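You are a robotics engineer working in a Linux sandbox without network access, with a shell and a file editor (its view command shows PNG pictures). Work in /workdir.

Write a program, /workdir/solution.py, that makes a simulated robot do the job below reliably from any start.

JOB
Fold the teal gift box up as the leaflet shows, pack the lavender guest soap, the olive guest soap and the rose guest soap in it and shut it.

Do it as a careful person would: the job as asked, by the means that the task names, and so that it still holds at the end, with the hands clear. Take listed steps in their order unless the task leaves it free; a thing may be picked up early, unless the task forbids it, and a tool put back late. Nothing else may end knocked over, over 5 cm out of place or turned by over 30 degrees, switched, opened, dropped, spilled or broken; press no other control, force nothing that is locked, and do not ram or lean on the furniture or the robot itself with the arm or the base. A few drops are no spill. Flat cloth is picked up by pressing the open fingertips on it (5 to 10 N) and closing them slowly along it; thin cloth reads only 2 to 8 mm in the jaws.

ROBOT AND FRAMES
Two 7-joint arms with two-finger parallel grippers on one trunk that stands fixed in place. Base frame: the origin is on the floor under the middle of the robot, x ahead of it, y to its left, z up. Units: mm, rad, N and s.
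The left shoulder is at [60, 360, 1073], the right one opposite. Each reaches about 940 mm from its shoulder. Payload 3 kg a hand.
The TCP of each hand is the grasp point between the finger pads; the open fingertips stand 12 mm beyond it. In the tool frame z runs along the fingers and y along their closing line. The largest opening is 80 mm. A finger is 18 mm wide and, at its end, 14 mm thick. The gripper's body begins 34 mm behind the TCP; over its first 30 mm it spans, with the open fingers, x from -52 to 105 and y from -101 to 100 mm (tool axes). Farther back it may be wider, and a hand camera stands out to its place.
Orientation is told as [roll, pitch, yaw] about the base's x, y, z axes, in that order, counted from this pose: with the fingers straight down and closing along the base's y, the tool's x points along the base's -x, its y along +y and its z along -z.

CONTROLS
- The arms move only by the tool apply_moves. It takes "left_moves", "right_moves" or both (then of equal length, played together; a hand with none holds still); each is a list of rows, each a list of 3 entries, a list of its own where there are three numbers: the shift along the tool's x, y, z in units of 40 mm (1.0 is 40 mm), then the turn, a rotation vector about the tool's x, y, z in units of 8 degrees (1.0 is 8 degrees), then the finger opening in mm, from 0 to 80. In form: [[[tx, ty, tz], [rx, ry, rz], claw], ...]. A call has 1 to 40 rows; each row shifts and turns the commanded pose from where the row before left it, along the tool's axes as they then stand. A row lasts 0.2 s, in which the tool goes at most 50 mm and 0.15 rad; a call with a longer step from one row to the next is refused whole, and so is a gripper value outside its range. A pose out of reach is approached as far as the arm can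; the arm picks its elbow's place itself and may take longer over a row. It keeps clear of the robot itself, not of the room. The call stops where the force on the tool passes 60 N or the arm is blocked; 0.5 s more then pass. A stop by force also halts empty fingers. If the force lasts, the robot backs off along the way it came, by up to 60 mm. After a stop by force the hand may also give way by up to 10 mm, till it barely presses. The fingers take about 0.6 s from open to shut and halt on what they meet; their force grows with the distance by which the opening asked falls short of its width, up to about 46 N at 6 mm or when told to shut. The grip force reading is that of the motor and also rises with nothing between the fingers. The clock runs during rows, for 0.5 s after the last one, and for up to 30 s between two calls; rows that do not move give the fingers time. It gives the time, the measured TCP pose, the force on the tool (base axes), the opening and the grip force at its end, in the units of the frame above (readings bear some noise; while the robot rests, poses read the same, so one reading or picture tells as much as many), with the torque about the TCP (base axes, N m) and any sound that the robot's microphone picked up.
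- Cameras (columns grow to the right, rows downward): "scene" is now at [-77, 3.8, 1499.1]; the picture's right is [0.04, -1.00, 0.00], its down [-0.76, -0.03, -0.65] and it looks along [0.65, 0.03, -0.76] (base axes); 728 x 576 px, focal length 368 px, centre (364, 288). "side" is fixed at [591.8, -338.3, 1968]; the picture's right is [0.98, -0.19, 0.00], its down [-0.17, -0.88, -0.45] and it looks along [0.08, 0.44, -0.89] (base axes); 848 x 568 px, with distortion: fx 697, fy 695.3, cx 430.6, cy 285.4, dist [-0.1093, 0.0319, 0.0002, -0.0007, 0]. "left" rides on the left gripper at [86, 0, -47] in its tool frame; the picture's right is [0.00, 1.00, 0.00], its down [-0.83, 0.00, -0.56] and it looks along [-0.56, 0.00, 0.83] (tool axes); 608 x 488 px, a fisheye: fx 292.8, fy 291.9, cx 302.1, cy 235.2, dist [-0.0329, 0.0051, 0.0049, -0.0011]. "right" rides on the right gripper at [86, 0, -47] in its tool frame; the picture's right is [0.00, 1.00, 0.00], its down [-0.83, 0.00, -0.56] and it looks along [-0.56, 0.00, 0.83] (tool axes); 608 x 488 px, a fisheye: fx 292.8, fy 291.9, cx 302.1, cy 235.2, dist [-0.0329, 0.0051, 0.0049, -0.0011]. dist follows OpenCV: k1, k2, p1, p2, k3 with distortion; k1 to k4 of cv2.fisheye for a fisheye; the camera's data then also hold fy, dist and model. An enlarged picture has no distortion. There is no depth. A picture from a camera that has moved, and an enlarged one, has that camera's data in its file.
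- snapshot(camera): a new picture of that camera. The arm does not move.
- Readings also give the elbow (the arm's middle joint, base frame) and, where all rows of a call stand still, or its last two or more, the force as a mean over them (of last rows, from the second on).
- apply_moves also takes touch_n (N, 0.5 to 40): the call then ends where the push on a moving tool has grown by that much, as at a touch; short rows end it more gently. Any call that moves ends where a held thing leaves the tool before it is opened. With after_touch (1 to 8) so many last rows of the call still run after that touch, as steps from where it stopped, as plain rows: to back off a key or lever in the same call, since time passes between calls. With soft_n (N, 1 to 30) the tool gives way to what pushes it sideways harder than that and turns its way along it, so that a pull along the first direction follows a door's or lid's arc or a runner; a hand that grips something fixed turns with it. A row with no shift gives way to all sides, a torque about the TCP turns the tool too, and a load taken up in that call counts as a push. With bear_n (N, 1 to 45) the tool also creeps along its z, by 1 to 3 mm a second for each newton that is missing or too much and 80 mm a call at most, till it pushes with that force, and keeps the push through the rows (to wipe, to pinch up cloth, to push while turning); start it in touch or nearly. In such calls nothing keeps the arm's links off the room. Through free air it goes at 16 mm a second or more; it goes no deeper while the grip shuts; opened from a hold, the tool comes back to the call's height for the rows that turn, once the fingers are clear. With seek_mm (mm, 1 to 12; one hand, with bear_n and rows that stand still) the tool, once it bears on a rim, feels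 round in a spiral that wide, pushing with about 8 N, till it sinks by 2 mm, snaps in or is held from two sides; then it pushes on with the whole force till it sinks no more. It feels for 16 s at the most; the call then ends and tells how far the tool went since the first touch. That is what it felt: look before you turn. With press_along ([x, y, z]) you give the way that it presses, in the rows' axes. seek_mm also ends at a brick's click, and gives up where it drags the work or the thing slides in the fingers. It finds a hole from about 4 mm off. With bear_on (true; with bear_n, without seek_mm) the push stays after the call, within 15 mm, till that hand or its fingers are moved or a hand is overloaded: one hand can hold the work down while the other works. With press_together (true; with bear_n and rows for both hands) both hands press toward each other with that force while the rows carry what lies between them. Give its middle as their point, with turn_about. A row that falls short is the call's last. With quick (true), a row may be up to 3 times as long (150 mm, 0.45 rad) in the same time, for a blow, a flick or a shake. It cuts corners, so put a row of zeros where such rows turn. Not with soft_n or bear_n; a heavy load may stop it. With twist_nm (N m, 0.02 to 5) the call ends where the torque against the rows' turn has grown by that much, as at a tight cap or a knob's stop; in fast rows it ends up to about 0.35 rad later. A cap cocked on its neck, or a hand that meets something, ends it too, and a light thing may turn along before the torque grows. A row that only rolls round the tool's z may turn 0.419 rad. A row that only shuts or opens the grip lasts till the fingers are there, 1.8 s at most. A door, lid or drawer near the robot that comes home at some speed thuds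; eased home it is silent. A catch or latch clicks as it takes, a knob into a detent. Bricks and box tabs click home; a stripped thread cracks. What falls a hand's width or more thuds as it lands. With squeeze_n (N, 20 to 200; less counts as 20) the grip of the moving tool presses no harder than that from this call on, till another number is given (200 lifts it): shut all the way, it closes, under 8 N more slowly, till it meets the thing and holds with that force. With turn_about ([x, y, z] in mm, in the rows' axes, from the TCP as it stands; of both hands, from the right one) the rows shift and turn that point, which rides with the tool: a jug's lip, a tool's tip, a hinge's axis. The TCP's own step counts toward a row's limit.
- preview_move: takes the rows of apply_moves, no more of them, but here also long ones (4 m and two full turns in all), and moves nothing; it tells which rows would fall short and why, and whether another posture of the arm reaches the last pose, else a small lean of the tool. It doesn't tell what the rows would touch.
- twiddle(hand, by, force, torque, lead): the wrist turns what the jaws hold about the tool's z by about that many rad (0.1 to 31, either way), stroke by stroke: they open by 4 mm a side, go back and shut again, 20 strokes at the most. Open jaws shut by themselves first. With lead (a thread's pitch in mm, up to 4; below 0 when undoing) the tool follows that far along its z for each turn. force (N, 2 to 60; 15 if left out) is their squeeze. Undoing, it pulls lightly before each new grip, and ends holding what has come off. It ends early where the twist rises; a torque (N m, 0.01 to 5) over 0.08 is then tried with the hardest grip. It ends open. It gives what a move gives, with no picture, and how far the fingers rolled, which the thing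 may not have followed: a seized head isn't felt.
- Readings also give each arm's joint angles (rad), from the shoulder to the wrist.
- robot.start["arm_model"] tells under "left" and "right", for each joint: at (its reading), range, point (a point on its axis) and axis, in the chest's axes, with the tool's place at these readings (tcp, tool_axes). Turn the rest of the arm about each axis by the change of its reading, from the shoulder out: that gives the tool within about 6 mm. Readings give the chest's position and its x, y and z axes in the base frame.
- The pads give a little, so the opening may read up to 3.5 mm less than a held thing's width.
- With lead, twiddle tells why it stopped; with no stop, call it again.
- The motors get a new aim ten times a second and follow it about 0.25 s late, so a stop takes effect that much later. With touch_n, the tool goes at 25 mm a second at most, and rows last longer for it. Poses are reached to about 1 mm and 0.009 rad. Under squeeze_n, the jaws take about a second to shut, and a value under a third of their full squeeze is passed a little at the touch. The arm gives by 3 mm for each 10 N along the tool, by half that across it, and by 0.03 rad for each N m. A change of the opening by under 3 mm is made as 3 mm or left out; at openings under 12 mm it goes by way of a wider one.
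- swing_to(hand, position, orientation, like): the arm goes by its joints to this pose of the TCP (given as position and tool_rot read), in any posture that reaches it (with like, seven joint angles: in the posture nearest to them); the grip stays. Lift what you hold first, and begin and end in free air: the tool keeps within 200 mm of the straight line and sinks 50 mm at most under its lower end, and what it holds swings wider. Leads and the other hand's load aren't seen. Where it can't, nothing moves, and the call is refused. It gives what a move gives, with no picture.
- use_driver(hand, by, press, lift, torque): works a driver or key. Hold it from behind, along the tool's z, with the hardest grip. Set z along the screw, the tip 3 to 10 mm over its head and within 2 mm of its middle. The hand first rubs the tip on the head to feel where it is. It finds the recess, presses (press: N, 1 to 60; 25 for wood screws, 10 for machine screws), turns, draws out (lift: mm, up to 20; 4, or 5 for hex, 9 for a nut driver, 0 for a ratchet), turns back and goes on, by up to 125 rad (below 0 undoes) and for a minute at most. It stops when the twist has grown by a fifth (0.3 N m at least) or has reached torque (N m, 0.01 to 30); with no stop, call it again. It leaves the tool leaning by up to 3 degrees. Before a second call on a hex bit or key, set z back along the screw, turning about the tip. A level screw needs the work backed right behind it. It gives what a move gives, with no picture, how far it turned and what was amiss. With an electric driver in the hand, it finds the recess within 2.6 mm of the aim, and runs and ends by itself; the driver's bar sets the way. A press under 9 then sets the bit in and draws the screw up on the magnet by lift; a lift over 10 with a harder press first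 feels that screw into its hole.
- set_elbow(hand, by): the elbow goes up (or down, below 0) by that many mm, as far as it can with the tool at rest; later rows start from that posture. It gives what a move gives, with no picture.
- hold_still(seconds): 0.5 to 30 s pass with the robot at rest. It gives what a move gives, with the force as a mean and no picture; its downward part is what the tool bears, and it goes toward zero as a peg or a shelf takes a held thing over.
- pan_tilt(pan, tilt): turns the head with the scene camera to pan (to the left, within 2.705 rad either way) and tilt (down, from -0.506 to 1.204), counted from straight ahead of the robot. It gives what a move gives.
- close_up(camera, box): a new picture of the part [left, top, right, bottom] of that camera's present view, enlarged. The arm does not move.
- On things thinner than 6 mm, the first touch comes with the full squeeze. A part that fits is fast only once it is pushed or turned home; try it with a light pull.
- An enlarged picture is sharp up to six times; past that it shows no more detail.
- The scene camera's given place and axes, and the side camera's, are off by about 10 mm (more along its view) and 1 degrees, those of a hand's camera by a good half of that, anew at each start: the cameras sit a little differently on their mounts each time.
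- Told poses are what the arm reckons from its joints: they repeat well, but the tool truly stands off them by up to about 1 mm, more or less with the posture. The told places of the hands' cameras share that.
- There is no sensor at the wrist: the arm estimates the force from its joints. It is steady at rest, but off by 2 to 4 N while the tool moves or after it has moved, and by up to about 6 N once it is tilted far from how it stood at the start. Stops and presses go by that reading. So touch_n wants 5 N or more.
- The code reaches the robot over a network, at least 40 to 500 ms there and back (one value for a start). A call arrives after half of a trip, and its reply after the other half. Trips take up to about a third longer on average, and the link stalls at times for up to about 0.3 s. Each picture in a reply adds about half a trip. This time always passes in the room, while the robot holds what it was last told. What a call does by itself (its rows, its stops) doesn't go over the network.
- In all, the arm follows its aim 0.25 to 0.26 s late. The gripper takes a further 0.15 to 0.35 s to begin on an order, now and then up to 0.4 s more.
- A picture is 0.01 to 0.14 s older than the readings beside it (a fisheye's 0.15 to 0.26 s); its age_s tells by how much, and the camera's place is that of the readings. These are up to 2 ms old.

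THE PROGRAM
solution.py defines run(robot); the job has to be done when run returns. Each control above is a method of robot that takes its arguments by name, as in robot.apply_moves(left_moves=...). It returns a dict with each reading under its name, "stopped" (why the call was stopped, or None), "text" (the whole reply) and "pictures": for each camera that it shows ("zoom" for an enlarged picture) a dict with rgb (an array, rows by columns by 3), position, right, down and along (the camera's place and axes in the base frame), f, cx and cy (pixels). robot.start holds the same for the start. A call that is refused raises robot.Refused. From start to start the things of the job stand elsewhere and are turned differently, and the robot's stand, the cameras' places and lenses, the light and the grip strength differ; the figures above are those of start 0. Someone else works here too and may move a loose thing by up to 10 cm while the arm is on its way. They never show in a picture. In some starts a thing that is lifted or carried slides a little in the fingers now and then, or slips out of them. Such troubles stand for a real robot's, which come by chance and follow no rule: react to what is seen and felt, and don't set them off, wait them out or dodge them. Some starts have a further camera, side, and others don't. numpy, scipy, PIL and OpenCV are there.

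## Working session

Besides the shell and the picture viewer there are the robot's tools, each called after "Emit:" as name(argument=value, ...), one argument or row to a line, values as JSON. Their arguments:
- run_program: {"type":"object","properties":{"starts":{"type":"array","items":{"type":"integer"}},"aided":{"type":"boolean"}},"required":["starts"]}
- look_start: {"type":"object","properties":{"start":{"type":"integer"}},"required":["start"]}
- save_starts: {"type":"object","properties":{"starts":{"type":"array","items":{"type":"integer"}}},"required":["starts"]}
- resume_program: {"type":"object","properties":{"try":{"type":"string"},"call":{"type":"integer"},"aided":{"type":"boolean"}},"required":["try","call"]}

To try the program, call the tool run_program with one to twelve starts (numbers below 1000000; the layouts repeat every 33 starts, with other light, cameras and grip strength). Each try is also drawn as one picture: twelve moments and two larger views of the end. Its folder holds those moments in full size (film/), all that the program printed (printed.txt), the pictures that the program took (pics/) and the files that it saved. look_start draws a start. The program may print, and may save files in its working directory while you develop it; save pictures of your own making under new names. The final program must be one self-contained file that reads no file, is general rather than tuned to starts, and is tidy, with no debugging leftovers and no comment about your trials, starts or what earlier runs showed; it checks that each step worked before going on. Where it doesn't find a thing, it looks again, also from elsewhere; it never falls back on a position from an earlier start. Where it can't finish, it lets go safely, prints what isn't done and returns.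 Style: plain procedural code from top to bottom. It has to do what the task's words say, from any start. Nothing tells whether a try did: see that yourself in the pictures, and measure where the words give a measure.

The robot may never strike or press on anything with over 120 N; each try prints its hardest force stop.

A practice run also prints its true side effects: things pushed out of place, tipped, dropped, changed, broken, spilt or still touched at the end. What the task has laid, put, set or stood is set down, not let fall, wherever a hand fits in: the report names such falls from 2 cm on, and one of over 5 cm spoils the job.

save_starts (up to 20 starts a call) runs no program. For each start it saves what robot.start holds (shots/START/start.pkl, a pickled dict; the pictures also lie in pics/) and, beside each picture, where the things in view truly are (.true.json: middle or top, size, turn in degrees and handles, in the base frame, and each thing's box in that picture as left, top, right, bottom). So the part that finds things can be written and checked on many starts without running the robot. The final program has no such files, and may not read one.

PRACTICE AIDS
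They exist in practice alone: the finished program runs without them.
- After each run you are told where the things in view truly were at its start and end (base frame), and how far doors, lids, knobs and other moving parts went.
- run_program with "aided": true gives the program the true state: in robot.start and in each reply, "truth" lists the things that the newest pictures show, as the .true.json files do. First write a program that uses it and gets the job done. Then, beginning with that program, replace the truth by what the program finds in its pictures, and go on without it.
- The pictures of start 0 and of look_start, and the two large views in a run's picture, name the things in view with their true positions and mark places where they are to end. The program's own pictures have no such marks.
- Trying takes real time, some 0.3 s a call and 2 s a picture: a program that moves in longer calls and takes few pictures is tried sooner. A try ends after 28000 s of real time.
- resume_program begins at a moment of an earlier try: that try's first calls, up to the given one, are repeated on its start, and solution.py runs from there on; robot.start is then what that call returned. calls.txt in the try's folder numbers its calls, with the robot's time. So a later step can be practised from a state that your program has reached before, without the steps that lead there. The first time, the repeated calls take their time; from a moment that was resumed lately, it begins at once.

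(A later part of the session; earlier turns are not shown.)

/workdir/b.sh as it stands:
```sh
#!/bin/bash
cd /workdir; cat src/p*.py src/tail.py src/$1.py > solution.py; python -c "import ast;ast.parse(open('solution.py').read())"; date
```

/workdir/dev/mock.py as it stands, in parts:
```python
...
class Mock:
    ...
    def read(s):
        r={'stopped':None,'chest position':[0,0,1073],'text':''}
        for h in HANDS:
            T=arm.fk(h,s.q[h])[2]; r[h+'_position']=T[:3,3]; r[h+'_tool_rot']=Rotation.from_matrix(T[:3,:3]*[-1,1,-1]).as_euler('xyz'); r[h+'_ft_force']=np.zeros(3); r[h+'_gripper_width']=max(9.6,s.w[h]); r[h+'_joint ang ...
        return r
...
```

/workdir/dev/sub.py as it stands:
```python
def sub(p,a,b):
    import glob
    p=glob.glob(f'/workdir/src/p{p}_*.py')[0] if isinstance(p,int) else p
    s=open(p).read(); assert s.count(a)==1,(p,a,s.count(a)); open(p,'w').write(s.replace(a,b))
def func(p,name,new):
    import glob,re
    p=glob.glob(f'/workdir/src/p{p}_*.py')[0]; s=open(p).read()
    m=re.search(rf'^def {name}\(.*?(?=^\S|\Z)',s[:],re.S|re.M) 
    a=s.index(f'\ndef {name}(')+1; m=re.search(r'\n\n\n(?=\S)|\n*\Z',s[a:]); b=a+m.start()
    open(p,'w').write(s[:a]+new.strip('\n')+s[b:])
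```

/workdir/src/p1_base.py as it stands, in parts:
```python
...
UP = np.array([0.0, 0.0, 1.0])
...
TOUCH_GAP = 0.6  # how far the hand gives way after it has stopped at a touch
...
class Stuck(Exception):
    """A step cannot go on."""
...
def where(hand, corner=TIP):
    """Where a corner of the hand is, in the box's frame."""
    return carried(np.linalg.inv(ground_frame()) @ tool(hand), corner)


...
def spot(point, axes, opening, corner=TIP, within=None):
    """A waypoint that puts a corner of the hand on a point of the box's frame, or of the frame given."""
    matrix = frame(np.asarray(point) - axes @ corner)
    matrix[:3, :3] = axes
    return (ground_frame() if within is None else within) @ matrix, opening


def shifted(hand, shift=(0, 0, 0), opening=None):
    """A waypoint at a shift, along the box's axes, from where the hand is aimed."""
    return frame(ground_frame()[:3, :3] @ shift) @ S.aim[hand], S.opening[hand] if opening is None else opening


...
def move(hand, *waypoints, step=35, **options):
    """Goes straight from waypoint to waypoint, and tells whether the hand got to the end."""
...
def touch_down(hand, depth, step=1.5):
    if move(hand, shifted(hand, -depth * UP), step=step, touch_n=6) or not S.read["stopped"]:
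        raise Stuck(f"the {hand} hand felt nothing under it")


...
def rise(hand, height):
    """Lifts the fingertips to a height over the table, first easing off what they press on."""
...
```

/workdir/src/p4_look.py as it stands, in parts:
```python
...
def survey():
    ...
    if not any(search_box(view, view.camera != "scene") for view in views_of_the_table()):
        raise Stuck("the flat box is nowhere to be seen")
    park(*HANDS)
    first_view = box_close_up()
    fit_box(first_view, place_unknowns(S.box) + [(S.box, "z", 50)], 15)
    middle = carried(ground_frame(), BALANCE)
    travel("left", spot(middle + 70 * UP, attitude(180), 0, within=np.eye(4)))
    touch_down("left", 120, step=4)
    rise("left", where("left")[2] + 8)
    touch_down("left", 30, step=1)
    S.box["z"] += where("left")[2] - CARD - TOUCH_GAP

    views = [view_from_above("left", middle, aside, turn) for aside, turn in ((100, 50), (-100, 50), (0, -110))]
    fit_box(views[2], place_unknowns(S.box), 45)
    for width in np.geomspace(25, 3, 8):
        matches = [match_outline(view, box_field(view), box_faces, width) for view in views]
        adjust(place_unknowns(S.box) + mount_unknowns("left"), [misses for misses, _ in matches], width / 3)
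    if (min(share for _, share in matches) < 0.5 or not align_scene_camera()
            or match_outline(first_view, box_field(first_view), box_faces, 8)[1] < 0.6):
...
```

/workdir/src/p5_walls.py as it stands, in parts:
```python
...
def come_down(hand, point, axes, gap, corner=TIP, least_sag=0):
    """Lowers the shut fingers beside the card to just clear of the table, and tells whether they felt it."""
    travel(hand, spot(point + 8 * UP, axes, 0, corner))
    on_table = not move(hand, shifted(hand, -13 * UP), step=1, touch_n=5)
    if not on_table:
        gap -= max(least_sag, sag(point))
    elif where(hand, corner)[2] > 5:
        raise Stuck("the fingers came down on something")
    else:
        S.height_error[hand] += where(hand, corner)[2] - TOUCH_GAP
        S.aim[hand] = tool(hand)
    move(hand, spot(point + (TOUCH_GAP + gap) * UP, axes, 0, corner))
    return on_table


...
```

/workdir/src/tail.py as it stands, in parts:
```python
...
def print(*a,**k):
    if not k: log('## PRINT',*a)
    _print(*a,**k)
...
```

```bash
cd /workdir && python - <<'F'
import glob,re,numpy as np
d=[];po=[]
for f in sorted(glob.glob('runs/0[6-9]*/log.txt')):
    z=[]
    for l in open(f):
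        m=re.match(r'(\d+) t\d+ (\S*touch_down) ([LR]) \[\s*(\S+)\s+(\S+)\s+(\S+?)\s*\] F \[(.*?)\].*touch',l)
        if m and 'survey' in m[2]: z.append(float(m[6]))
        elif m and 'hold_down' in m[2]: po.append((float(m[6]),f.split('/')[1],m[1],m[2]))
    if len(z)>=2: d.append((round(z[1]-z[0],1),f.split('/')[1]))
print(len(d),sorted(d)[:8],sorted(d)[-8:],np.median([a for a,_ in d]))
print(len(po),np.percentile([p[0] for p in po],[0,1,50,95,99,100]),sorted(po)[-8:])
F
grep -h "come_down" runs/090_start755/log.txt | sed -n 1,30p | cut -c1-170
```

```text
90 [(-0.4, '071_start344'), (-0.3, '060_start67'), (-0.3, '061_start76'), (-0.2, '060_start69'), (-0.2, '060_start70'), (-0.2, '060_start74'), (-0.2, '061_start77'), (-0.2, '062_start82')] [(0.2, '062_start81'), (0.2, '062_start85'), (0.2, '071_start397'), (0.2, '072_start344'), (0.2, '090_start744'), (0.2, '090_start753'), (0.3, '072_start375'), (0.3, '080_start684')] 0.0
609 [ 4.2    4.5    5.3    5.8    9.684 13.3  ] [(9.5, '080_start684', '360', 'fold_wing/hold_down/press_on/touch_down'), (9.7, '072_start375', '367', 'fold_wing/hold_down/press_on/touch_down'), (9.7, '080_start31', '296', 'fold_wing/hold_down/press_on/touch_down'), (10.0, '074_start660', '327', 'fold_wing/hold_down/press_on/touch_down'), (10.0, '074_start666', '407', 'fold_wing/hold_down/press_on/touch_down'), (10.2, '077_start683', '325', 'fold_wing/hold_down/press_on/touch_down'), (13.0, '061_start71', '340', 'fold_wing/hold_down/press_on/touch_down'), (13.3, '077_start675', '304', 'fold_wing/hold_down/press_on/touch_down')]
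37 t53 place_blank/push_blank/come_down/travel L [-80.   59.4 229.1] F [-2  3  0] g0.0
38 t55 _blank/push_blank/come_down/travel/swing swing left [-0.8  0.9  1.   1.8 -0.9  1.  -0.2]
39 t57 place_blank/push_blank/come_down/travel L [   1.  -184.5    9.4] F [-2  2  3] g0.0
40 t60 place_blank/push_blank/come_down L [   1.2 -184.5    0.7] F [-1  1  3] g0.0 touch
41 t60 place_blank/push_blank/come_down L [  -0.4 -185.1    1.7] F [-1  1  2] g0.0
48 t75 place_blank/push_blank/come_down/travel L [-15.3  88.7 229.6] F [-2  1  2] g0.0
49 t79 _blank/push_blank/come_down/travel/swing swing left [-0.9  0.9  0.9  1.6 -0.8  1.  -2.1]
50 t81 place_blank/push_blank/come_down/travel L [165.4 -80.3   7.9] F [-1  2  1] g0.0
51 t84 place_blank/push_blank/come_down L [165.  -80.4   0.5] F [0 1 1] g0.0 touch
52 t84 place_blank/push_blank/come_down L [165.5 -79.4   1.9] F [-2  1  0] g0.0
59 t103 place_blank/push_blank/come_down/travel L [-136.8  171.4  230.1] F [0 2 0] g0.0
60 t104 _blank/push_blank/come_down/travel/swing swing left [-2.3  0.7  1.7  2.8 -0.9  1.   0.7]
61 t106 place_blank/push_blank/come_down/travel L [-154.   182.6   10.5] F [-2  1  1] g0.0
62 t108 place_blank/push_blank/come_down L [-154.   183.2    3.3] F [-2  1  4] g0.0 touch
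63 t109 place_blank/push_blank/come_down L [-154.   182.1    4.2] F [-1  0  3] g0.0
70 t123 place_blank/push_blank/come_down/travel L [-47.4  47.5 230.7] F [-3  0  0] g0.0
71 t126 _blank/push_blank/come_down/travel/swing swing left [-0.8  0.9  0.9  1.7 -0.8  1.   0.7]
72 t128 place_blank/push_blank/come_down/travel L [165.9 -79.8   8.4] F [-2  1  2] g0.0
73 t130 place_blank/push_blank/come_down L [165.6 -79.9   0.3] F [-2  1  3] g0.0 touch
74 t131 place_blank/push_blank/come_down L [165.7 -79.9   1.8] F [-2  1  1] g0.0
81 t146 place_blank/push_blank/come_down/travel L [-28.1  24.5 229.7] F [-2 -1  1] g0.0
82 t149 _blank/push_blank/come_down/travel/swing swing left [-0.9  0.8  1.1  2.  -0.9  0.9  0.7]
83 t150 place_blank/push_blank/come_down/travel L [165.3 -79.5   7.4] F [-4  0  3] g0.0
84 t153 place_blank/push_blank/come_down L [165.  -79.3   0.7] F [-2 -2  3] g0.0 touch
85 t154 place_blank/push_blank/come_down L [165.2 -80.1   1.6] F [-1  0  1] g0.0
92 t169 place_blank/push_blank/come_down/travel L [-53.8 157.  230.4] F [-2  1  1] g0.0
93 t172 _blank/push_blank/come_down/travel/swing swing left [-1.6  0.8  1.1  2.1 -0.9  0.9 -1.6]
94 t174 place_blank/push_blank/come_down/travel L [ 58.4 285.3   8.4] F [-1  0  2] g0.0
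95 t177 place_blank/push_blank/come_down L [ 58.5 285.3   0.5] F [-1  0  2] g0.0 touch
96 t177 place_blank/push_blank/come_down L [ 57.8 285.3   1.6] F [-1  0  2] g0.0
```

```bash
cd /workdir && cp -r src src_bak_099 && python - <<'F'
exec(open('dev/sub.py').read())
sub(5,'''    on_table = not move(hand, shifted(hand, -13 * UP), step=1, touch_n=5)
''','''    # The joints' friction can feel like a touch, so one that comes early has to be felt again, more firmly.
    for force in (5, 8):
        on_table = not move(hand, spot(point - 5 * UP, axes, 0, corner), step=1, touch_n=force)
        if where(hand, corner)[2] < TOUCH_GAP + 1:
            break
''')
sub(4,'''    rise("left", where("left")[2] + 8)
    touch_down("left", 30, step=1)
''','''    first_touch = where("left")[2]
    rise("left", first_touch + 8)
    touch_down("left", 30, step=1)
    if abs(where("left")[2] - first_touch) > 1.5:
        raise Stuck("two touches on the flat box do not agree")
''')
F
./b.sh m1
```

```text
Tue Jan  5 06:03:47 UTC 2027
```

Emit:
run_program(
  starts=[1042,1033,1035,1036,755,751],
  aided=true,
)

```text
start 1042: the program ran to its end; ended at 1152 s after 568 calls; force stops 0; side effects: none; picture: runs/101_start1042/film.png
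truly, at the start (base frame, mm): teal gift box middle [578.0, 254.0, 747.0], turned 20.0 degrees; lavender guest soap middle [659.0, -68.0, 766.0], turned -35.0 degrees; teal gift box inside top [578.0, 256.0, 748.0], turned 20.0 degrees; olive guest soap middle [703.0, -11.0, 766.0], turned -38.0 degrees; rose guest soap middle [747.0, 46.0, 766.0], turned -41.0 degrees; hand towel middle [744.0, -344.0, 1178.0], its own corners [[627.0, -376.0, 1050.0], [861.0, -327.0, 1052.0], [854.0, -305.0, 1060.0], [628.0, -364.0, 1061.0]], 6% lying open; teal gift box back wall middle [550.0, 335.0, 747.0], turned to -0.0 degrees (shut 90.0, open 0.0); soap drying board middle [703.0, -11.0, 750.0], turned -38.0 degrees; teal gift box left back ear middle [436.0, 294.0, 747.0], turned to 0.0 degrees (shut 90.0, open 0.0); teal gift box left side middle [465.0, 214.0, 747.0], turned to 0.0 degrees (shut 90.0, open 0.0); teal gift box lid middle [523.0, 411.0, 747.0], turned to -0.0 degrees (shut 90.0, open 0.0); teal gift box front wall middle [607.0, 173.0, 747.0], turned to -0.0 degrees (shut 90.0, open 0.0); teal gift box left lid wing middle [418.0, 377.0, 747.0], turned to 0.0 degrees (shut 90.0, open 0.0); teal gift box left front ear middle [494.0, 131.0, 747.0], turned to -0.0 degrees (shut 90.0, open 0.0); teal gift box wall top middle [616.0, 148.0, 747.0], turned to -0.0 degrees (shut 90.0, open 0.0); teal gift box right back ear middle [663.0, 375.0, 747.0], turned to 0.0 degrees (shut 90.0, open 0.0)
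truly, at the end (base frame, mm): teal gift box middle [554.0, 63.0, 747.0], turned -36.0 degrees; lavender guest soap middle [594.0, 47.0, 759.0], turned -127.0 degrees; teal gift box inside top [555.0, 64.0, 748.0], turned -36.0 degrees; olive guest soap middle [556.0, 73.0, 759.0], turned -127.0 degrees; rose guest soap middle [520.0, 96.0, 759.0], turned 55.0 degrees; hand towel middle [744.0, -344.0, 1178.0], its own corners [[627.0, -376.0, 1050.0], [861.0, -327.0, 1052.0], [854.0, -305.0, 1060.0], [628.0, -364.0, 1061.0]], 6% lying open
truly, parts that move: teal gift box back wall turns from 90 (shut) to 0 (open) degrees: -0 at the start, -0.6 to 90.5 on the way, 87.6 at the end; teal gift box left back ear turns from 90 (shut) to 0 (open) degrees: 0 at the start, -0.6 to 149.7 on the way, 89.4 at the end; teal gift box left side turns from 90 (shut) to 0 (open) degrees: 0 at the start, 0 to 134.5 on the way, 89.7 at the end; teal gift box lid turns from 90 (shut) to 0 (open) degrees: -0 at the start, -0.6 to 95.4 on the way, 95.4 at the end; teal gift box front wall turns from 90 (shut) to 0 (open) degrees: -0 at the start, -0 to 91.6 on the way, 89.4 at the end; teal gift box left lid wing turns from 90 (shut) to 0 (open) degrees: 0 at the start, 0 to 161.9 on the way, 94.1 at the end; teal gift box left front ear turns from 90 (shut) to 0 (open) degrees: -0 at the start, -0.6 to 125.9 on the way, 89.6 at the end; teal gift box wall top turns from 90 (shut) to 0 (open) degrees: -0 at the start, -1.3 to 98 on the way, 91.7 at the end
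pack_soap: the rose soap was not set down in the box
The box is folded, packed and shut.

start 1033: the program ran to its end; ended at 1090 s after 576 calls; force stops 0; side effects: none; picture: runs/101_start1033/film.png
truly, at the start (base frame, mm): teal gift box middle [583.0, 199.0, 743.0], turned -33.0 degrees; lavender guest soap middle [587.0, -118.0, 762.0], turned 143.0 degrees; teal gift box inside top [584.0, 200.0, 744.0], turned -33.0 degrees; olive guest soap middle [540.0, -173.0, 762.0], turned 140.0 degrees; rose guest soap middle [494.0, -228.0, 762.0], turned 137.0 degrees; soap drying board middle [540.0, -173.0, 746.0], turned 140.0 degrees; teal gift box back wall middle [630.0, 270.0, 743.0], turned to -0.0 degrees (shut 90.0, open 0.0); teal gift box right front ear middle [635.0, 59.0, 743.0], turned to -0.0 degrees (shut 90.0, open 0.0); teal gift box right back ear middle [731.0, 203.0, 743.0], turned to 0.0 degrees (shut 90.0, open 0.0); teal gift box right side middle [684.0, 132.0, 743.0], turned to 0.0 degrees (shut 90.0, open 0.0); teal gift box inner wall middle [506.0, 82.0, 743.0], turned to -0.0 degrees (shut 90.0, open 0.0); teal gift box lid middle [675.0, 337.0, 743.0], turned to -0.0 degrees (shut 90.0, open 0.0); hand towel middle [605.0, -461.0, 1174.0], its own corners [[485.0, -479.0, 1046.0], [723.0, -458.0, 1048.0], [718.0, -435.0, 1056.0], [487.0, -468.0, 1057.0]], 6% lying open; teal gift box front wall middle [536.0, 127.0, 743.0], turned to -0.0 degrees (shut 90.0, open 0.0); teal gift box right lid wing middle [768.0, 279.0, 743.0], turned to 0.0 degrees (shut 90.0, open 0.0); teal gift box wall top middle [521.0, 104.0, 743.0], turned to -0.0 degrees (shut 90.0, open 0.0)
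truly, at the end (base frame, mm): teal gift box middle [512.0, 138.0, 743.0], turned 10.0 degrees; lavender guest soap middle [552.0, 153.0, 755.0], turned 100.0 degrees; teal gift box inside top [511.0, 140.0, 744.0], turned 10.0 degrees; olive guest soap middle [509.0, 145.0, 755.0], turned 99.0 degrees; rose guest soap middle [468.0, 138.0, 755.0], turned 99.0 degrees; hand towel middle [605.0, -461.0, 1174.0], its own corners [[485.0, -479.0, 1046.0], [723.0, -458.0, 1048.0], [718.0, -435.0, 1056.0], [487.0, -468.0, 1057.0]], 6% lying open; teal gift box left back ear middle [433.0, 183.0, 767.0], turned to 89.8 degrees (shut 90.0, open 0.0); soap drying board middle [540.0, -173.0, 746.0], turned 140.0 degrees; teal gift box back wall middle [501.0, 199.0, 767.0], turned to 90.3 degrees (shut 90.0, open 0.0); small yellow t-shirt middle [655.0, 628.0, 771.0], its own corners (two of the hem, then the upper outer ends) [[603.0, 605.0, 743.0], [608.0, 669.0, 742.0], [625.0, 720.0, 742.0], [701.0, 616.0, 742.0]], the middle of its top edge [637.0, 677.0, 774.0], 21% lying open
truly, parts that move: teal gift box back wall turns from 90 (shut) to 0 (open) degrees: -0 at the start, -0.6 to 90.5 on the way, 90.3 at the end; teal gift box right front ear turns from 90 (shut) to 0 (open) degrees: -0 at the start, -0 to 131.8 on the way, 89.6 at the end; teal gift box right back ear turns from 90 (shut) to 0 (open) degrees: 0 at the start, 0 to 151.8 on the way, 89.8 at the end; teal gift box right side turns from 90 (shut) to 0 (open) degrees: 0 at the start, 0 to 132.9 on the way, 89.4 at the end; teal gift box inner wall turns from 90 (shut) to 0 (open) degrees: -0 at the start, -0 to 120.5 on the way, 89.7 at the end; teal gift box lid turns from 90 (shut) to 0 (open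) degrees: -0 at the start, -0.4 to 91.9 on the way, 91.9 at the end; teal gift box front wall turns from 90 (shut) to 0 (open) degrees: -0 at the start, -0 to 96.3 on the way, 89.4 at the end; teal gift box right lid wing turns from 90 (shut) to 0 (open) degrees: 0 at the start, 0 to 160.4 on the way, 93.8 at the end
pack_soap: the fingers did not get down beside the rose soap
The box is folded, packed and shut.

start 1035: the program ran to its end; ended at 1209 s after 572 calls; force stops 0; side effects: none; picture: runs/101_start1035/film.png
truly, at the start (base frame, mm): teal gift box middle [657.0, 175.0, 745.0], turned 16.0 degrees; lavender guest soap middle [870.0, -111.0, 764.0], turned 108.0 degrees; teal gift box inside top [656.0, 176.0, 747.0], turned 16.0 degrees; olive guest soap middle [801.0, -130.0, 764.0], turned 105.0 degrees; rose guest soap middle [731.0, -148.0, 764.0], turned 102.0 degrees; hand towel middle [653.0, -415.0, 1177.0], its own corners [[532.0, -415.0, 1049.0], [770.0, -429.0, 1051.0], [768.0, -405.0, 1059.0], [535.0, -404.0, 1060.0]], 6% lying open; teal gift box back wall middle [634.0, 257.0, 745.0], turned to -0.0 degrees (shut 90.0, open 0.0); teal gift box left back ear middle [518.0, 224.0, 745.0], turned to 0.0 degrees (shut 90.0, open 0.0); teal gift box lid middle [612.0, 335.0, 745.0], turned to -0.0 degrees (shut 90.0, open 0.0); teal gift box left lid wing middle [506.0, 308.0, 745.0], turned to 0.0 degrees (shut 90.0, open 0.0); teal gift box left side middle [540.0, 142.0, 745.0], turned to 0.0 degrees (shut 90.0, open 0.0); teal gift box lid flap middle [592.0, 408.0, 745.0], turned to 0.0 degrees (shut 90.0, open 0.0); soap drying board middle [801.0, -130.0, 749.0], turned 105.0 degrees; teal gift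 box right back ear middle [750.0, 289.0, 745.0], turned to 0.0 degrees (shut 90.0, open 0.0); teal gift box front wall middle [680.0, 92.0, 745.0], turned to -0.0 degrees (shut 90.0, open 0.0); teal gift box left front ear middle [564.0, 58.0, 745.0], turned to -0.0 degrees (shut 90.0, open 0.0)
truly, at the end (base frame, mm): teal gift box middle [599.0, 76.0, 745.0], turned 0.0 degrees; lavender guest soap middle [641.0, 83.0, 757.0], turned -91.0 degrees; teal gift box inside top [599.0, 78.0, 747.0], turned 0.0 degrees; olive guest soap middle [597.0, 83.0, 757.0], turned 89.0 degrees; rose guest soap middle [556.0, 85.0, 757.0], turned -91.0 degrees; hand towel middle [653.0, -415.0, 1177.0], its own corners [[532.0, -415.0, 1049.0], [770.0, -429.0, 1051.0], [768.0, -405.0, 1059.0], [535.0, -404.0, 1060.0]], 6% lying open
truly, parts that move: teal gift box back wall turns from 90 (shut) to 0 (open) degrees: -0 at the start, -0.6 to 90.5 on the way, 87.6 at the end; teal gift box left back ear turns from 90 (shut) to 0 (open) degrees: 0 at the start, 0 to 148.7 on the way, 89.4 at the end; teal gift box lid turns from 90 (shut) to 0 (open) degrees: -0 at the start, -0.4 to 95.5 on the way, 95.5 at the end; teal gift box left lid wing turns from 90 (shut) to 0 (open) degrees: 0 at the start, 0 to 157.6 on the way, 91.4 at the end; teal gift box left side turns from 90 (shut) to 0 (open) degrees: 0 at the start, 0 to 133.6 on the way, 89.8 at the end; teal gift box lid flap turns from 90 (shut) to 0 (open) degrees: 0 at the start, 0 to 113.4 on the way, 84.1 at the end; teal gift box right back ear turns from 90 (shut) to 0 (open) degrees: 0 at the start, 0 to 150.3 on the way, 89.4 at the end; teal gift box front wall turns from 90 (shut) to 0 (open) degrees: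 -0 at the start, -0 to 93.2 on the way, 89.4 at the end
pack_soap: the fingers did not get the rose soap
The box is folded, packed and shut.

start 1036: the program ran to its end; ended at 1153 s after 541 calls; force stops 0; side effects: none; picture: runs/101_start1036/film.png
truly, at the start (base frame, mm): teal gift box middle [626.0, 175.0, 743.0], turned -83.0 degrees; lavender guest soap middle [749.0, -143.0, 762.0], turned -19.0 degrees; teal gift box inside top [628.0, 175.0, 744.0], turned -83.0 degrees; olive guest soap middle [776.0, -77.0, 762.0], turned -22.0 degrees; rose guest soap middle [803.0, -10.0, 762.0], turned -25.0 degrees; teal gift box left front ear middle [525.0, 284.0, 743.0], turned to -0.0 degrees (shut 90.0, open 0.0); teal gift box left side middle [612.0, 295.0, 743.0], turned to 0.0 degrees (shut 90.0, open 0.0); teal gift box right front ear middle [554.0, 45.0, 743.0], turned to -0.0 degrees (shut 90.0, open 0.0); hand towel middle [724.0, -410.0, 1174.0], its own corners [[604.0, -426.0, 1046.0], [842.0, -408.0, 1048.0], [837.0, -385.0, 1056.0], [606.0, -415.0, 1057.0]], 6% lying open; soap drying board middle [776.0, -77.0, 746.0], turned -22.0 degrees; teal gift box right side middle [640.0, 55.0, 743.0], turned to 0.0 degrees (shut 90.0, open 0.0); teal gift box front wall middle [541.0, 165.0, 743.0], turned to -0.0 degrees (shut 90.0, open 0.0); teal gift box wall top middle [514.0, 162.0, 743.0], turned to -0.0 degrees (shut 90.0, open 0.0); teal gift box inner wall middle [487.0, 159.0, 743.0], turned to -0.0 degrees (shut 90.0, open 0.0); teal gift box left back ear middle [697.0, 305.0, 743.0], turned to 0.0 degrees (shut 90.0, open 0.0); teal gift box right back ear middle [725.0, 65.0, 743.0], turned to 0.0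 degrees (shut 90.0, open 0.0)
truly, at the end (base frame, mm): teal gift box middle [600.0, 96.0, 743.0], turned 4.0 degrees; lavender guest soap middle [640.0, 105.0, 755.0], turned -87.0 degrees; teal gift box inside top [600.0, 98.0, 744.0], turned 4.0 degrees; olive guest soap middle [588.0, 103.0, 755.0], turned 4.0 degrees; rose guest soap middle [538.0, 102.0, 755.0], turned -88.0 degrees; hand towel middle [724.0, -410.0, 1174.0], its own corners [[604.0, -426.0, 1046.0], [842.0, -408.0, 1048.0], [837.0, -385.0, 1056.0], [606.0, -415.0, 1057.0]], 6% lying open
truly, parts that move: teal gift box left front ear turns from 90 (shut) to 0 (open) degrees: -0 at the start, -0.5 to 130.5 on the way, 89.6 at the end; teal gift box left side turns from 90 (shut) to 0 (open) degrees: 0 at the start, 0 to 134.4 on the way, 89.7 at the end; teal gift box right front ear turns from 90 (shut) to 0 (open) degrees: -0 at the start, -0 to 131.8 on the way, 89.6 at the end; teal gift box right side turns from 90 (shut) to 0 (open) degrees: 0 at the start, 0 to 132.7 on the way, 89.7 at the end; teal gift box front wall turns from 90 (shut) to 0 (open) degrees: -0 at the start, -0 to 92.2 on the way, 89.4 at the end; teal gift box wall top turns from 90 (shut) to 0 (open) degrees: -0 at the start, -1.6 to 97.7 on the way, 91.8 at the end; teal gift box inner wall turns from 90 (shut) to 0 (open) degrees: -0 at the start, -1.1 to 111.3 on the way, 87.3 at the end; teal gift box left back ear turns from 90 (shut) to 0 (open) degrees: 0 at the start, -0.5 to 149.7 on the way, 89.5 at the end
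pack_soap: the right hand did not get where it was sent (stopped in row 6 (right hand): the held thing left the tool; the commanded pose is now the measured one)
The box is folded, packed and shut.

start 755: the program ran to its end; ended at 1278 s after 613 calls; force stops 0; side effects: none; picture: runs/101_start755/film.png
truly, at the start (base frame, mm): teal gift box middle [603.0, 430.0, 734.0], turned 48.0 degrees; lavender guest soap middle [666.0, 161.0, 753.0], turned -152.0 degrees; teal gift box inside top [602.0, 431.0, 735.0], turned 48.0 degrees; olive guest soap middle [696.0, 96.0, 753.0], turned -155.0 degrees; rose guest soap middle [726.0, 30.0, 753.0], turned -158.0 degrees; hand towel middle [689.0, -209.0, 1165.0], its own corners [[573.0, -243.0, 1037.0], [806.0, -190.0, 1039.0], [798.0, -168.0, 1047.0], [573.0, -232.0, 1048.0]], 6% lying open; teal gift box left lid wing middle [404.0, 462.0, 734.0], turned to 0.0 degrees (shut 90.0, open 0.0); teal gift box left back ear middle [459.0, 398.0, 734.0], turned to 0.0 degrees (shut 90.0, open 0.0); teal gift box lid middle [480.0, 542.0, 734.0], turned to -0.0 degrees (shut 90.0, open 0.0); teal gift box back wall middle [539.0, 487.0, 734.0], turned to -0.0 degrees (shut 90.0, open 0.0); teal gift box lid flap middle [423.0, 593.0, 734.0], turned to 0.0 degrees (shut 90.0, open 0.0); soap drying board middle [696.0, 96.0, 737.0], turned -155.0 degrees; teal gift box left side middle [522.0, 340.0, 734.0], turned to 0.0 degrees (shut 90.0, open 0.0); teal gift box right lid wing middle [551.0, 625.0, 734.0], turned to 0.0 degrees (shut 90.0, open 0.0); teal gift box right back ear middle [621.0, 576.0, 734.0], turned to 0.0 degrees (shut 90.0, open 0.0); teal gift box left front ear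 middle [587.0, 282.0, 734.0], turned to -0.0 degrees (shut 90.0, open 0.0)
truly, at the end (base frame, mm): teal gift box middle [461.0, 245.0, 734.0], turned 14.0 degrees; lavender guest soap middle [500.0, 262.0, 746.0], turned -76.0 degrees; teal gift box inside top [461.0, 247.0, 735.0], turned 14.0 degrees; olive guest soap middle [456.0, 252.0, 746.0], turned -76.0 degrees; rose guest soap middle [417.0, 239.0, 746.0], turned -78.0 degrees; hand towel middle [689.0, -209.0, 1165.0], its own corners [[573.0, -243.0, 1037.0], [806.0, -190.0, 1039.0], [798.0, -168.0, 1047.0], [573.0, -232.0, 1048.0]], 6% lying open; teal gift box left back ear middle [379.0, 285.0, 758.0], turned to 89.5 degrees (shut 90.0, open 0.0); teal gift box back wall middle [446.0, 306.0, 758.0], turned to 87.6 degrees (shut 90.0, open 0.0); teal gift box lid middle [459.0, 252.0, 779.0], turned to 95.4 degrees (shut 90.0, open 0.0); teal gift box right back ear middle [515.0, 318.0, 758.0], turned to 89.5 degrees (shut 90.0, open 0.0); teal gift box left lid wing middle [371.0, 228.0, 761.0], turned to 91.8 degrees (shut 90.0, open 0.0); teal gift box left side middle [367.0, 222.0, 758.0], turned to 89.8 degrees (shut 90.0, open 0.0); teal gift box right lid wing middle [549.0, 272.0, 761.0], turned to 91.5 degrees (shut 90.0, open 0.0); teal gift box right side middle [555.0, 268.0, 758.0], turned to 89.8 degrees (shut 90.0, open 0.0); teal gift box wall top middle [475.0, 188.0, 782.0], turned to 90.8 degrees (shut 90.0, open 0.0); teal gift box lid flap middle [473.0, 196.0, 756.0], turned to 84.2 degrees (shut 90.0, open 0.0)
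truly, parts that move: teal gift box left lid wing turns from 90 (shut) to 0 (open) degrees: 0 at the start, -0.1 to 159.4 on the way, 91.8 at the end; teal gift box left back ear turns from 90 (shut) to 0 (open) degrees: 0 at the start, 0 to 150.1 on the way, 89.5 at the end; teal gift box lid turns from 90 (shut) to 0 (open) degrees: -0 at the start, -0.5 to 95.4 on the way, 95.4 at the end; teal gift box back wall turns from 90 (shut) to 0 (open) degrees: -0 at the start, -0.6 to 90.5 on the way, 87.6 at the end; teal gift box lid flap turns from 90 (shut) to 0 (open) degrees: 0 at the start, 0 to 115.8 on the way, 84.2 at the end; teal gift box left side turns from 90 (shut) to 0 (open) degrees: 0 at the start, 0 to 134 on the way, 89.8 at the end; teal gift box right lid wing turns from 90 (shut) to 0 (open) degrees: 0 at the start, 0 to 158.8 on the way, 91.5 at the end; teal gift box right back ear turns from 90 (shut) to 0 (open) degrees: 0 at the start, 0 to 151.3 on the way, 89.5 at the end
pack_soap: the left hand did not get where it was sent (stopped in row 7 (left hand): the held thing left the tool; the commanded pose is now the measured one)
The box is folded, packed and shut.

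start 751: the program ran to its end; ended at 1409 s after 608 calls; force stops 0; side effects: none; picture: runs/101_start751/film.png
truly, at the start (base frame, mm): teal gift box middle [676.0, 58.0, 736.0], turned 2.0 degrees; lavender guest soap middle [627.0, -171.0, 755.0], turned -170.0 degrees; teal gift box inside top [676.0, 60.0, 738.0], turned 2.0 degrees; olive guest soap middle [635.0, -243.0, 755.0], turned -173.0 degrees; rose guest soap middle [643.0, -314.0, 755.0], turned -176.0 degrees; hand towel middle [513.0, -522.0, 1168.0], its own corners [[394.0, -497.0, 1040.0], [624.0, -561.0, 1041.0], [628.0, -538.0, 1050.0], [400.0, -487.0, 1051.0]], 6% lying open; teal gift box lid middle [672.0, 224.0, 736.0], turned to -0.0 degrees (shut 90.0, open 0.0); teal gift box lid flap middle [670.0, 300.0, 736.0], turned to 0.0 degrees (shut 90.0, open 0.0); teal gift box left lid wing middle [562.0, 224.0, 736.0], turned to 0.0 degrees (shut 90.0, open 0.0); teal gift box back wall middle [674.0, 144.0, 736.0], turned to -0.0 degrees (shut 90.0, open 0.0); teal gift box right lid wing middle [781.0, 230.0, 736.0], turned to 0.0 degrees (shut 90.0, open 0.0); soap drying board middle [635.0, -243.0, 740.0], turned -173.0 degrees; teal gift box left back ear middle [553.0, 140.0, 736.0], turned to 0.0 degrees (shut 90.0, open 0.0); teal gift box right back ear middle [794.0, 147.0, 736.0], turned to 0.0 degrees (shut 90.0, open 0.0); teal gift box left side middle [555.0, 55.0, 736.0], turned to 0.0 degrees (shut 90.0, open 0.0); teal gift box right side middle [797.0, 61.0, 736.0], turned to 0.0 degrees (shut 90.0, open 0.0)
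truly, at the end (base frame, mm): teal gift box middle [599.0, 54.0, 736.0], turned -15.0 degrees; lavender guest soap middle [640.0, 50.0, 748.0], turned 75.0 degrees; teal gift box inside top [599.0, 56.0, 738.0], turned -15.0 degrees; olive guest soap middle [598.0, 59.0, 748.0], turned 76.0 degrees; rose guest soap middle [560.0, 71.0, 748.0], turned 74.0 degrees; hand towel middle [513.0, -522.0, 1168.0], its own corners [[394.0, -497.0, 1040.0], [624.0, -561.0, 1041.0], [628.0, -538.0, 1050.0], [400.0, -487.0, 1051.0]], 6% lying open
truly, parts that move: teal gift box lid turns from 90 (shut) to 0 (open) degrees: -0 at the start, -0.4 to 92.8 on the way, 92.8 at the end; teal gift box lid flap turns from 90 (shut) to 0 (open) degrees: 0 at the start, 0 to 114.7 on the way, 87.3 at the end; teal gift box left lid wing turns from 90 (shut) to 0 (open) degrees: 0 at the start, 0 to 159.4 on the way, 93.5 at the end; teal gift box back wall turns from 90 (shut) to 0 (open) degrees: -0 at the start, -0.7 to 90.5 on the way, 90 at the end; teal gift box right lid wing turns from 90 (shut) to 0 (open) degrees: 0 at the start, 0 to 161.1 on the way, 94.6 at the end; teal gift box left back ear turns from 90 (shut) to 0 (open) degrees: 0 at the start, -0.4 to 149.3 on the way, 89.6 at the end; teal gift box right back ear turns from 90 (shut) to 0 (open) degrees: 0 at the start, 0 to 150.4 on the way, 89.6 at the end; teal gift box left side turns from 90 (shut) to 0 (open) degrees: 0 at the start, 0 to 134.4 on the way, 89.5 at the end
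The box is folded, packed and shut.
```

```bash
cd /workdir && python - <<'F'
import glob,re
for f in sorted(glob.glob('runs/101_*/log.txt')):
    L=open(f).read().split('\n'); out=[]
    for a,b in zip(L,L[1:]):
        p=r'(\d+) t\d+ (\S*come_down) ([LR]) \[\s*(\S+)\s+(\S+)\s+(\S+?)\s*\] F \[(.*?)\]'
        m,n=re.match(p,a),re.match(p,b)
        if m and n and 'touch' in a and float(m[6])>=1.6: out.append(f"{m[1]}{m[3]}:{m[6]}->{n[6]}{'t' if 'touch' in b else ''}")
    print(f.split('/')[1],*out)
F
for s in 1042 1033 1035; do echo == $s; grep -B9 -A3 "PRINT pack" runs/101_start$s/log.txt | cut -c1-190; done
```

```text
101_start1033 132L:1.9->1.4
101_start1035 369R:1.6->1.9
101_start1036 334R:1.8->1.7
101_start1042
101_start751 40L:3.1->4. 117R:2.9->4.1 211R:1.6->1.6
101_start755 174L:5.8->1.5t 200R:1.8->1.8
== 1042
473 t956 pack_soap/lay_soap L [ 166.3 -154.7   48.6] F [ 0 -1 -2] g58.9 rose=(748,46,795,-40,0)
474 t957 pack_soap/lay_soap/travel/rise L [ 166.1 -155.    71.2] F [ 0 -1 -2] g58.9 rose=(748,46,818,-40,0)
475 t959 pack_soap/lay_soap/travel L [-53.9  -0.3  69. ] F [0 0 0] g58.9 rose=(506,163,816,-41,0)
476 t964 pack_soap/lay_soap/travel L [-32.1   6.8  68.7] F [ 0  0 -2] g58.9 rose=(504,161,815,100,1)
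477 t965 pack_soap/lay_soap L [-32.3   5.7  58.4] F [ 0  0 -1] g58.9 touch LS=90 rose=(504,160,805,100,1)
478 t966 pack_soap/grip L [-32.4   6.1  58.3] F [0 0 0] g58.9
479 t968 pack_soap/travel/rise L [-32.5   6.2 190.8] F [ 0 -1 -2] g58.9 rose=(504,160,938,100,0)
480 t973 pack_soap/travel L [ 165.9 -156.2  110.1] F [ 0 -1 -2] g58.9 rose=(748,44,857,-40,1)
481 t977 pack_soap L [ 165.7 -155.5   18.8] F [ 0 -1  1] g58.9 rose=(747,45,766,-41,0)
## PRINT pack_soap: the rose soap was not set down in the box
482 t978 let_go L [ 166.  -155.7   18.8] F [ 0 -1  2] g58.9 touch
483 t980 let_go/grip L [ 165.9 -155.6   18.6] F [ 1 -2  1] g78.9
484 t981 let_go L [ 165.8 -155.3   63. ] F [ 0 -1 -1] g78.9
== 1033
488 t941 pack_soap/take_soap/travel R [-170.4 -370.7  290. ] F [-2  1 -1] g80.0
489 t943 pack_soap/take_soap/travel/swing swing right [ 0.3 -0.1 -0.   2.5  0.   0.7 -0.5]
490 t945 pack_soap/take_soap/travel R [ -69.  -351.9  108.8] F [-1  1  1] g80.0
491 t945 pack_soap/take_soap/snapshot
## soap rose right [ 494. -227.  762.] 36 err [0.2 0.5 0. ] -0.1
492 t946 pack_soap/take_soap/travel R [ -70.1 -352.    88.3] F [-2  1  1] g80.0
493 t947 pack_soap/take_soap R [ -69.7 -350.9   63.4] F [-1  1  1] g80.0 rose=(505,-200,762,136,0)
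494 t949 pack_soap/take_soap R [ -68.4 -350.2   31.5] F [0 0 2] g80.0 touch
495 t950 pack_soap/take_soap R [ -69.5 -350.7   32.3] F [-1  1  0] g80.0
## PRINT pack_soap: the fingers did not get down beside the rose soap
496 t952 let_go R [ -69.8 -350.3   78.6] F [0 1 0] g80.0
497 t952 let_go/grip R [ -69.4 -350.9   77.9] F [0 1 0] g80.0
498 t954 let_go/rise R [ -70.  -350.7  120.5] F [0 0 0] g80.0
== 1035
484 t1036 pack_soap/take_soap/travel R [ -97.4 -306.   287.8] F [1 0 0] g80.0
485 t1039 pack_soap/take_soap/travel/swing swing right [ 0.3  0.5 -0.   1.6  0.   1.   0.1]
486 t1041 pack_soap/take_soap/travel R [ 141.6 -224.3  108.9] F [ 1 -1  0] g80.0
487 t1041 pack_soap/take_soap/snapshot
## soap rose right [ 733. -148.  765.] 36 err [2.3 0.  0.8] 0.3
488 t1042 pack_soap/take_soap/travel R [ 144.1 -225.1   88.2] F [0 0 0] g80.0
489 t1043 pack_soap/take_soap R [ 144.1 -224.2   63.5] F [1 0 0] g80.0 rose=(759,-132,764,102,0)
490 t1046 pack_soap/take_soap R [ 143.8 -223.8   18.9] F [ 0 -1  0] g80.0 rose=(790,-113,764,102,0)
491 t1048 pack_soap/take_soap/grip R [ 143.7 -223.8   18.5] F [ 0 -1  0] g0.0
## PRINT pack_soap: the fingers did not get the rose soap
492 t1049 let_go R [ 143.5 -224.    63.3] F [0 0 0] g0.0
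493 t1051 let_go/grip R [ 143.5 -224.    63.5] F [0 0 0] g79.7
494 t1052 let_go/rise R [ 143.  -224.3  119.9] F [ 0  0 -1] g79.7
```

```bash
cd /workdir && awk '/## done 15/,0' runs/101_start1042/log.txt | grep -v "park\|swing\|close_up" | cut -c1-170 | sed -n 1,90p; ls runs/101_start1042 | tr '\n' ' ' | grep -o "look4[5-9][0-9].jpg"
```

```text
## done 15 bring_tray 409 t862
## soap olive scene [704. -10. 766.] 36 err [ 1.   0.5 -0.4] 1.6
## soap rose scene [748.  46. 766.] 36 err [ 0.9  0.3 -0.4] 2.3
## soap lavender scene [660. -68. 766.] 36 err [ 0.6  0.5 -0.4] 1.2
413 t867 pack_soap/take_soap/travel R [-139.  -343.1  290. ] F [1 2 1] g79.9
415 t871 pack_soap/take_soap/travel R [  65.1 -251.9  107.5] F [1 0 3] g79.9
416 t871 pack_soap/take_soap/snapshot
## soap lavender right [660. -67. 765.] 36 err [ 1.2  1.  -1.2] 0.4
417 t872 pack_soap/take_soap/travel R [  64.2 -251.6   87.7] F [1 0 0] g79.9
418 t873 pack_soap/take_soap R [  64.8 -251.5   62.1] F [-1  1  0] g79.9
419 t876 pack_soap/take_soap R [  65.3 -251.4   17.3] F [0 2 2] g79.9
420 t878 pack_soap/take_soap/grip R [  65.3 -251.5   17.3] F [1 2 1] g59.0
421 t879 pack_soap/lay_soap R [  64.8 -251.4   46.5] F [0 1 1] g59.0 lave=(659,-68,795,-35,0)
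422 t880 pack_soap/lay_soap/travel/rise R [  64.9 -251.1   71.6] F [-1  1 -1] g59.0 lave=(659,-68,820,-35,0)
423 t882 pack_soap/lay_soap/travel R [34.5 -1.7 68.7] F [0 1 1] g59.0 lave=(589,174,817,-35,0)
424 t884 pack_soap/lay_soap/travel R [30.4  6.7 69.8] F [ 1  1 -1] g59.0 lave=(588,175,818,-81,0)
425 t888 pack_soap/lay_soap R [30.   7.  10.6] F [0 1 4] g59.0 lave=(588,175,759,-81,0)
427 t890 pack_soap/lay_soap/grip R [30.   6.8  9.6] F [0 1 2] g65.0
428 t891 pack_soap/lay_soap R [30.2  6.5 29.7] F [0 0 1] g65.0
429 t893 pack_soap/lay_soap/grip R [30.2  6.6 29.6] F [0 0 1] g45.0
430 t894 pack_soap/lay_soap/rise R [30.   6.1 84.3] F [ 1 -1  0] g45.0
## look 0.97/0.98 434 t901 [550. 161.   9.] err [-0.9  0.1 -0.4 -0.8] FL=70/60
## soap lavender scene [588. 175. 759.] 36 err [ 0.1 -0.1 -0.4] -0.6
## done 16 pack_soap 435 t901
## soap lavender scene [588. 175. 759.] 36 err [ 0.2 -0.2 -0.4] -0.5
## soap rose scene [748.  46. 766.] 36 err [ 0.9  0.3 -0.4] 2.2
## soap olive scene [704. -10. 766.] 36 err [ 0.9  0.5 -0.4] 1.4
439 t905 pack_soap/take_soap/travel R [-114.3 -319.4  287. ] F [-2  0  0] g80.0
441 t909 pack_soap/take_soap/travel R [ 125.1 -194.1  108.2] F [1 2 1] g80.0
442 t909 pack_soap/take_soap/snapshot
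## soap olive right [705. -10. 765.] 36 err [ 2.1  1.2 -0.6] 0.4
443 t910 pack_soap/take_soap/travel R [ 125.  -193.3   87.4] F [2 0 0] g80.0
444 t911 pack_soap/take_soap R [ 126.1 -193.4   64.1] F [-1 -1  2] g80.0
445 t914 pack_soap/take_soap R [ 125.4 -192.9   17.6] F [1 1 1] g80.0
446 t916 pack_soap/take_soap/grip R [ 125.3 -193.2   17.4] F [1 1 0] g59.0
447 t917 pack_soap/lay_soap R [ 125.7 -193.5   46.9] F [0 1 0] g59.0 oliv=(703,-11,795,-38,0)
448 t918 pack_soap/lay_soap/travel/rise R [ 125.7 -193.6   71.3] F [ 1  1 -2] g59.0 oliv=(703,-11,820,-38,0)
449 t920 pack_soap/lay_soap/travel R [-0.9  7.4 69.6] F [2 0 0] g59.0 oliv=(546,167,818,-38,0)
450 t922 pack_soap/lay_soap/travel R [-2.   7.3 67.7] F [ 0  0 -1] g59.0 oliv=(544,168,816,-81,0)
451 t926 pack_soap/lay_soap R [-1.9  6.7 10.4] F [ 0 -1  3] g59.0 oliv=(544,168,759,-81,0)
453 t927 pack_soap/lay_soap/grip R [-1.8  6.5  9.3] F [ 0 -1  2] g65.0
454 t928 pack_soap/lay_soap R [-1.4  7.  29.7] F [-1  1  0] g65.0
455 t929 pack_soap/lay_soap/grip R [-1.4  7.  29.7] F [-1  1  0] g45.0
456 t930 pack_soap/lay_soap/rise R [-1.7  7.2 85.2] F [-1  1  0] g45.0
## look 0.97/0.97 460 t937 [550. 162.   9.] err [-1.   0.6 -0.4 -0.7] FL=70/60
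## soap olive scene [545. 168. 759.] 36 err [ 1.1 -0.2 -0.4] 0.4
## done 17 pack_soap 461 t937
## soap lavender scene [588. 175. 759.] 36 err [-0.5 -0.2 -0.4] -0.7
## soap olive scene [539. 166. 766.] 21 err [-5.3 -1.5  7.1] 0.1
## soap rose scene [748.  46. 766.] 36 err [ 0.8  0.3 -0.4] 2.0
465 t942 pack_soap/take_soap/travel L [-20.3 146.2 259. ] F [1 1 0] g80.0
467 t948 pack_soap/take_soap/travel L [ 168.4 -152.9  108. ] F [-1  0 -1] g80.0
468 t948 pack_soap/take_soap/snapshot
## soap rose left [747.  44. 766.] 36 err [-0.3 -2.1  0.4] 0.2
469 t949 pack_soap/take_soap/travel L [ 165.5 -155.8   88. ] F [ 0 -1  0] g80.0
470 t950 pack_soap/take_soap L [ 166.2 -155.3   64. ] F [ 0  0 -1] g80.0
471 t953 pack_soap/take_soap L [ 166.2 -155.6   19. ] F [ 0 -1  0] g80.0
472 t954 pack_soap/take_soap/grip L [ 166.4 -155.4   18.9] F [ 0 -1  0] g58.9
473 t956 pack_soap/lay_soap L [ 166.3 -154.7   48.6] F [ 0 -1 -2] g58.9 rose=(748,46,795,-40,0)
474 t957 pack_soap/lay_soap/travel/rise L [ 166.1 -155.    71.2] F [ 0 -1 -2] g58.9 rose=(748,46,818,-40,0)
475 t959 pack_soap/lay_soap/travel L [-53.9  -0.3  69. ] F [0 0 0] g58.9 rose=(506,163,816,-41,0)
476 t964 pack_soap/lay_soap/travel L [-32.1   6.8  68.7] F [ 0  0 -2] g58.9 rose=(504,161,815,100,1)
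477 t965 pack_soap/lay_soap L [-32.3   5.7  58.4] F [ 0  0 -1] g58.9 touch LS=90 rose=(504,160,805,100,1)
478 t966 pack_soap/grip L [-32.4   6.1  58.3] F [0 0 0] g58.9
479 t968 pack_soap/travel/rise L [-32.5   6.2 190.8] F [ 0 -1 -2] g58.9 rose=(504,160,938,100,0)
480 t973 pack_soap/travel L [ 165.9 -156.2  110.1] F [ 0 -1 -2] g58.9 rose=(748,44,857,-40,1)
481 t977 pack_soap L [ 165.7 -155.5   18.8] F [ 0 -1  1] g58.9 rose=(747,45,766,-41,0)
## PRINT pack_soap: the rose soap was not set down in the box
482 t978 let_go L [ 166.  -155.7   18.8] F [ 0 -1  2] g58.9 touch
483 t980 let_go/grip L [ 165.9 -155.6   18.6] F [ 1 -2  1] g78.9
484 t981 let_go L [ 165.8 -155.3   63. ] F [ 0 -1 -1] g78.9
485 t982 let_go/grip L [ 165.8 -155.4   63.5] F [ 0 -1  0] g78.9
486 t983 let_go/rise L [ 165.6 -155.5  119.8] F [ 2 -1 -1] g78.9
492 t992 look/look/views_of_the_table/snapshot
## look 0.19/0.01/0.25/0.07/0.10/0.14/0.99/0.45 494 t992 [556.  70. -36.] err [-2.3  0.3 -0.4  0.1] 
## soap lavender scene [598.  54. 759.] 36 err [ 1.   0.4 -0.4] -2.2
## soap olive scene [560.  80. 759.] 36 err [ 1.2  0.2 -0.4] -0.0
## soap rose scene [748.  45. 766.] 36 err [ 0.9  0.4 -0.4] 2.1
498 t1011 pack_soap/take_soap/travel L [-174.1  147.4  257.1] F [-1 -1 -1] g78.9
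500 t1017 pack_soap/take_soap/travel L [174.6  56.2 105.8] F [ 0 -1  0] g78.9
501 t1017 pack_soap/take_soap/snapshot
## soap rose left [749.  45. 769.] 36 err [ 1.8 -0.3  3.1] 0.4
502 t1018 pack_soap/take_soap/travel L [168.1  56.2  88.7] F [ 0 -1 -1] g78.9
503 t1020 pack_soap/take_soap L [168.9  65.8  65.4] F [-2  0 -1] g78.9
504 t1022 pack_soap/take_soap L [170.   79.7  22.8] F [ 0 -1  0] g78.9
505 t1024 pack_soap/take_soap/grip L [170.2  79.8  23.1] F [0 0 0] g58.9
506 t1025 pack_soap/lay_soap L [169.4  69.9  50.8] F [ 0  0 -3] g58.9 rose=(742,37,793,-41,0)
507 t1027 pack_soap/lay_soap/travel/rise L [169.3  69.4 185.5] F [ 1 -1 -2] g58.9 rose=(741,36,928,-41,0)
508 t1030 pack_soap/lay_soap/travel L [-49.1  -5.3  79.6] F [-1  0 -1] g58.9 rose=(520,102,818,-40,20)
509 t1033 pack_soap/lay_soap/travel L [-36.4   7.   81.6] F [ 1 -2 -1] g58.9 rose=(523,103,820,54,20)
look460.jpg
look494.jpg
```

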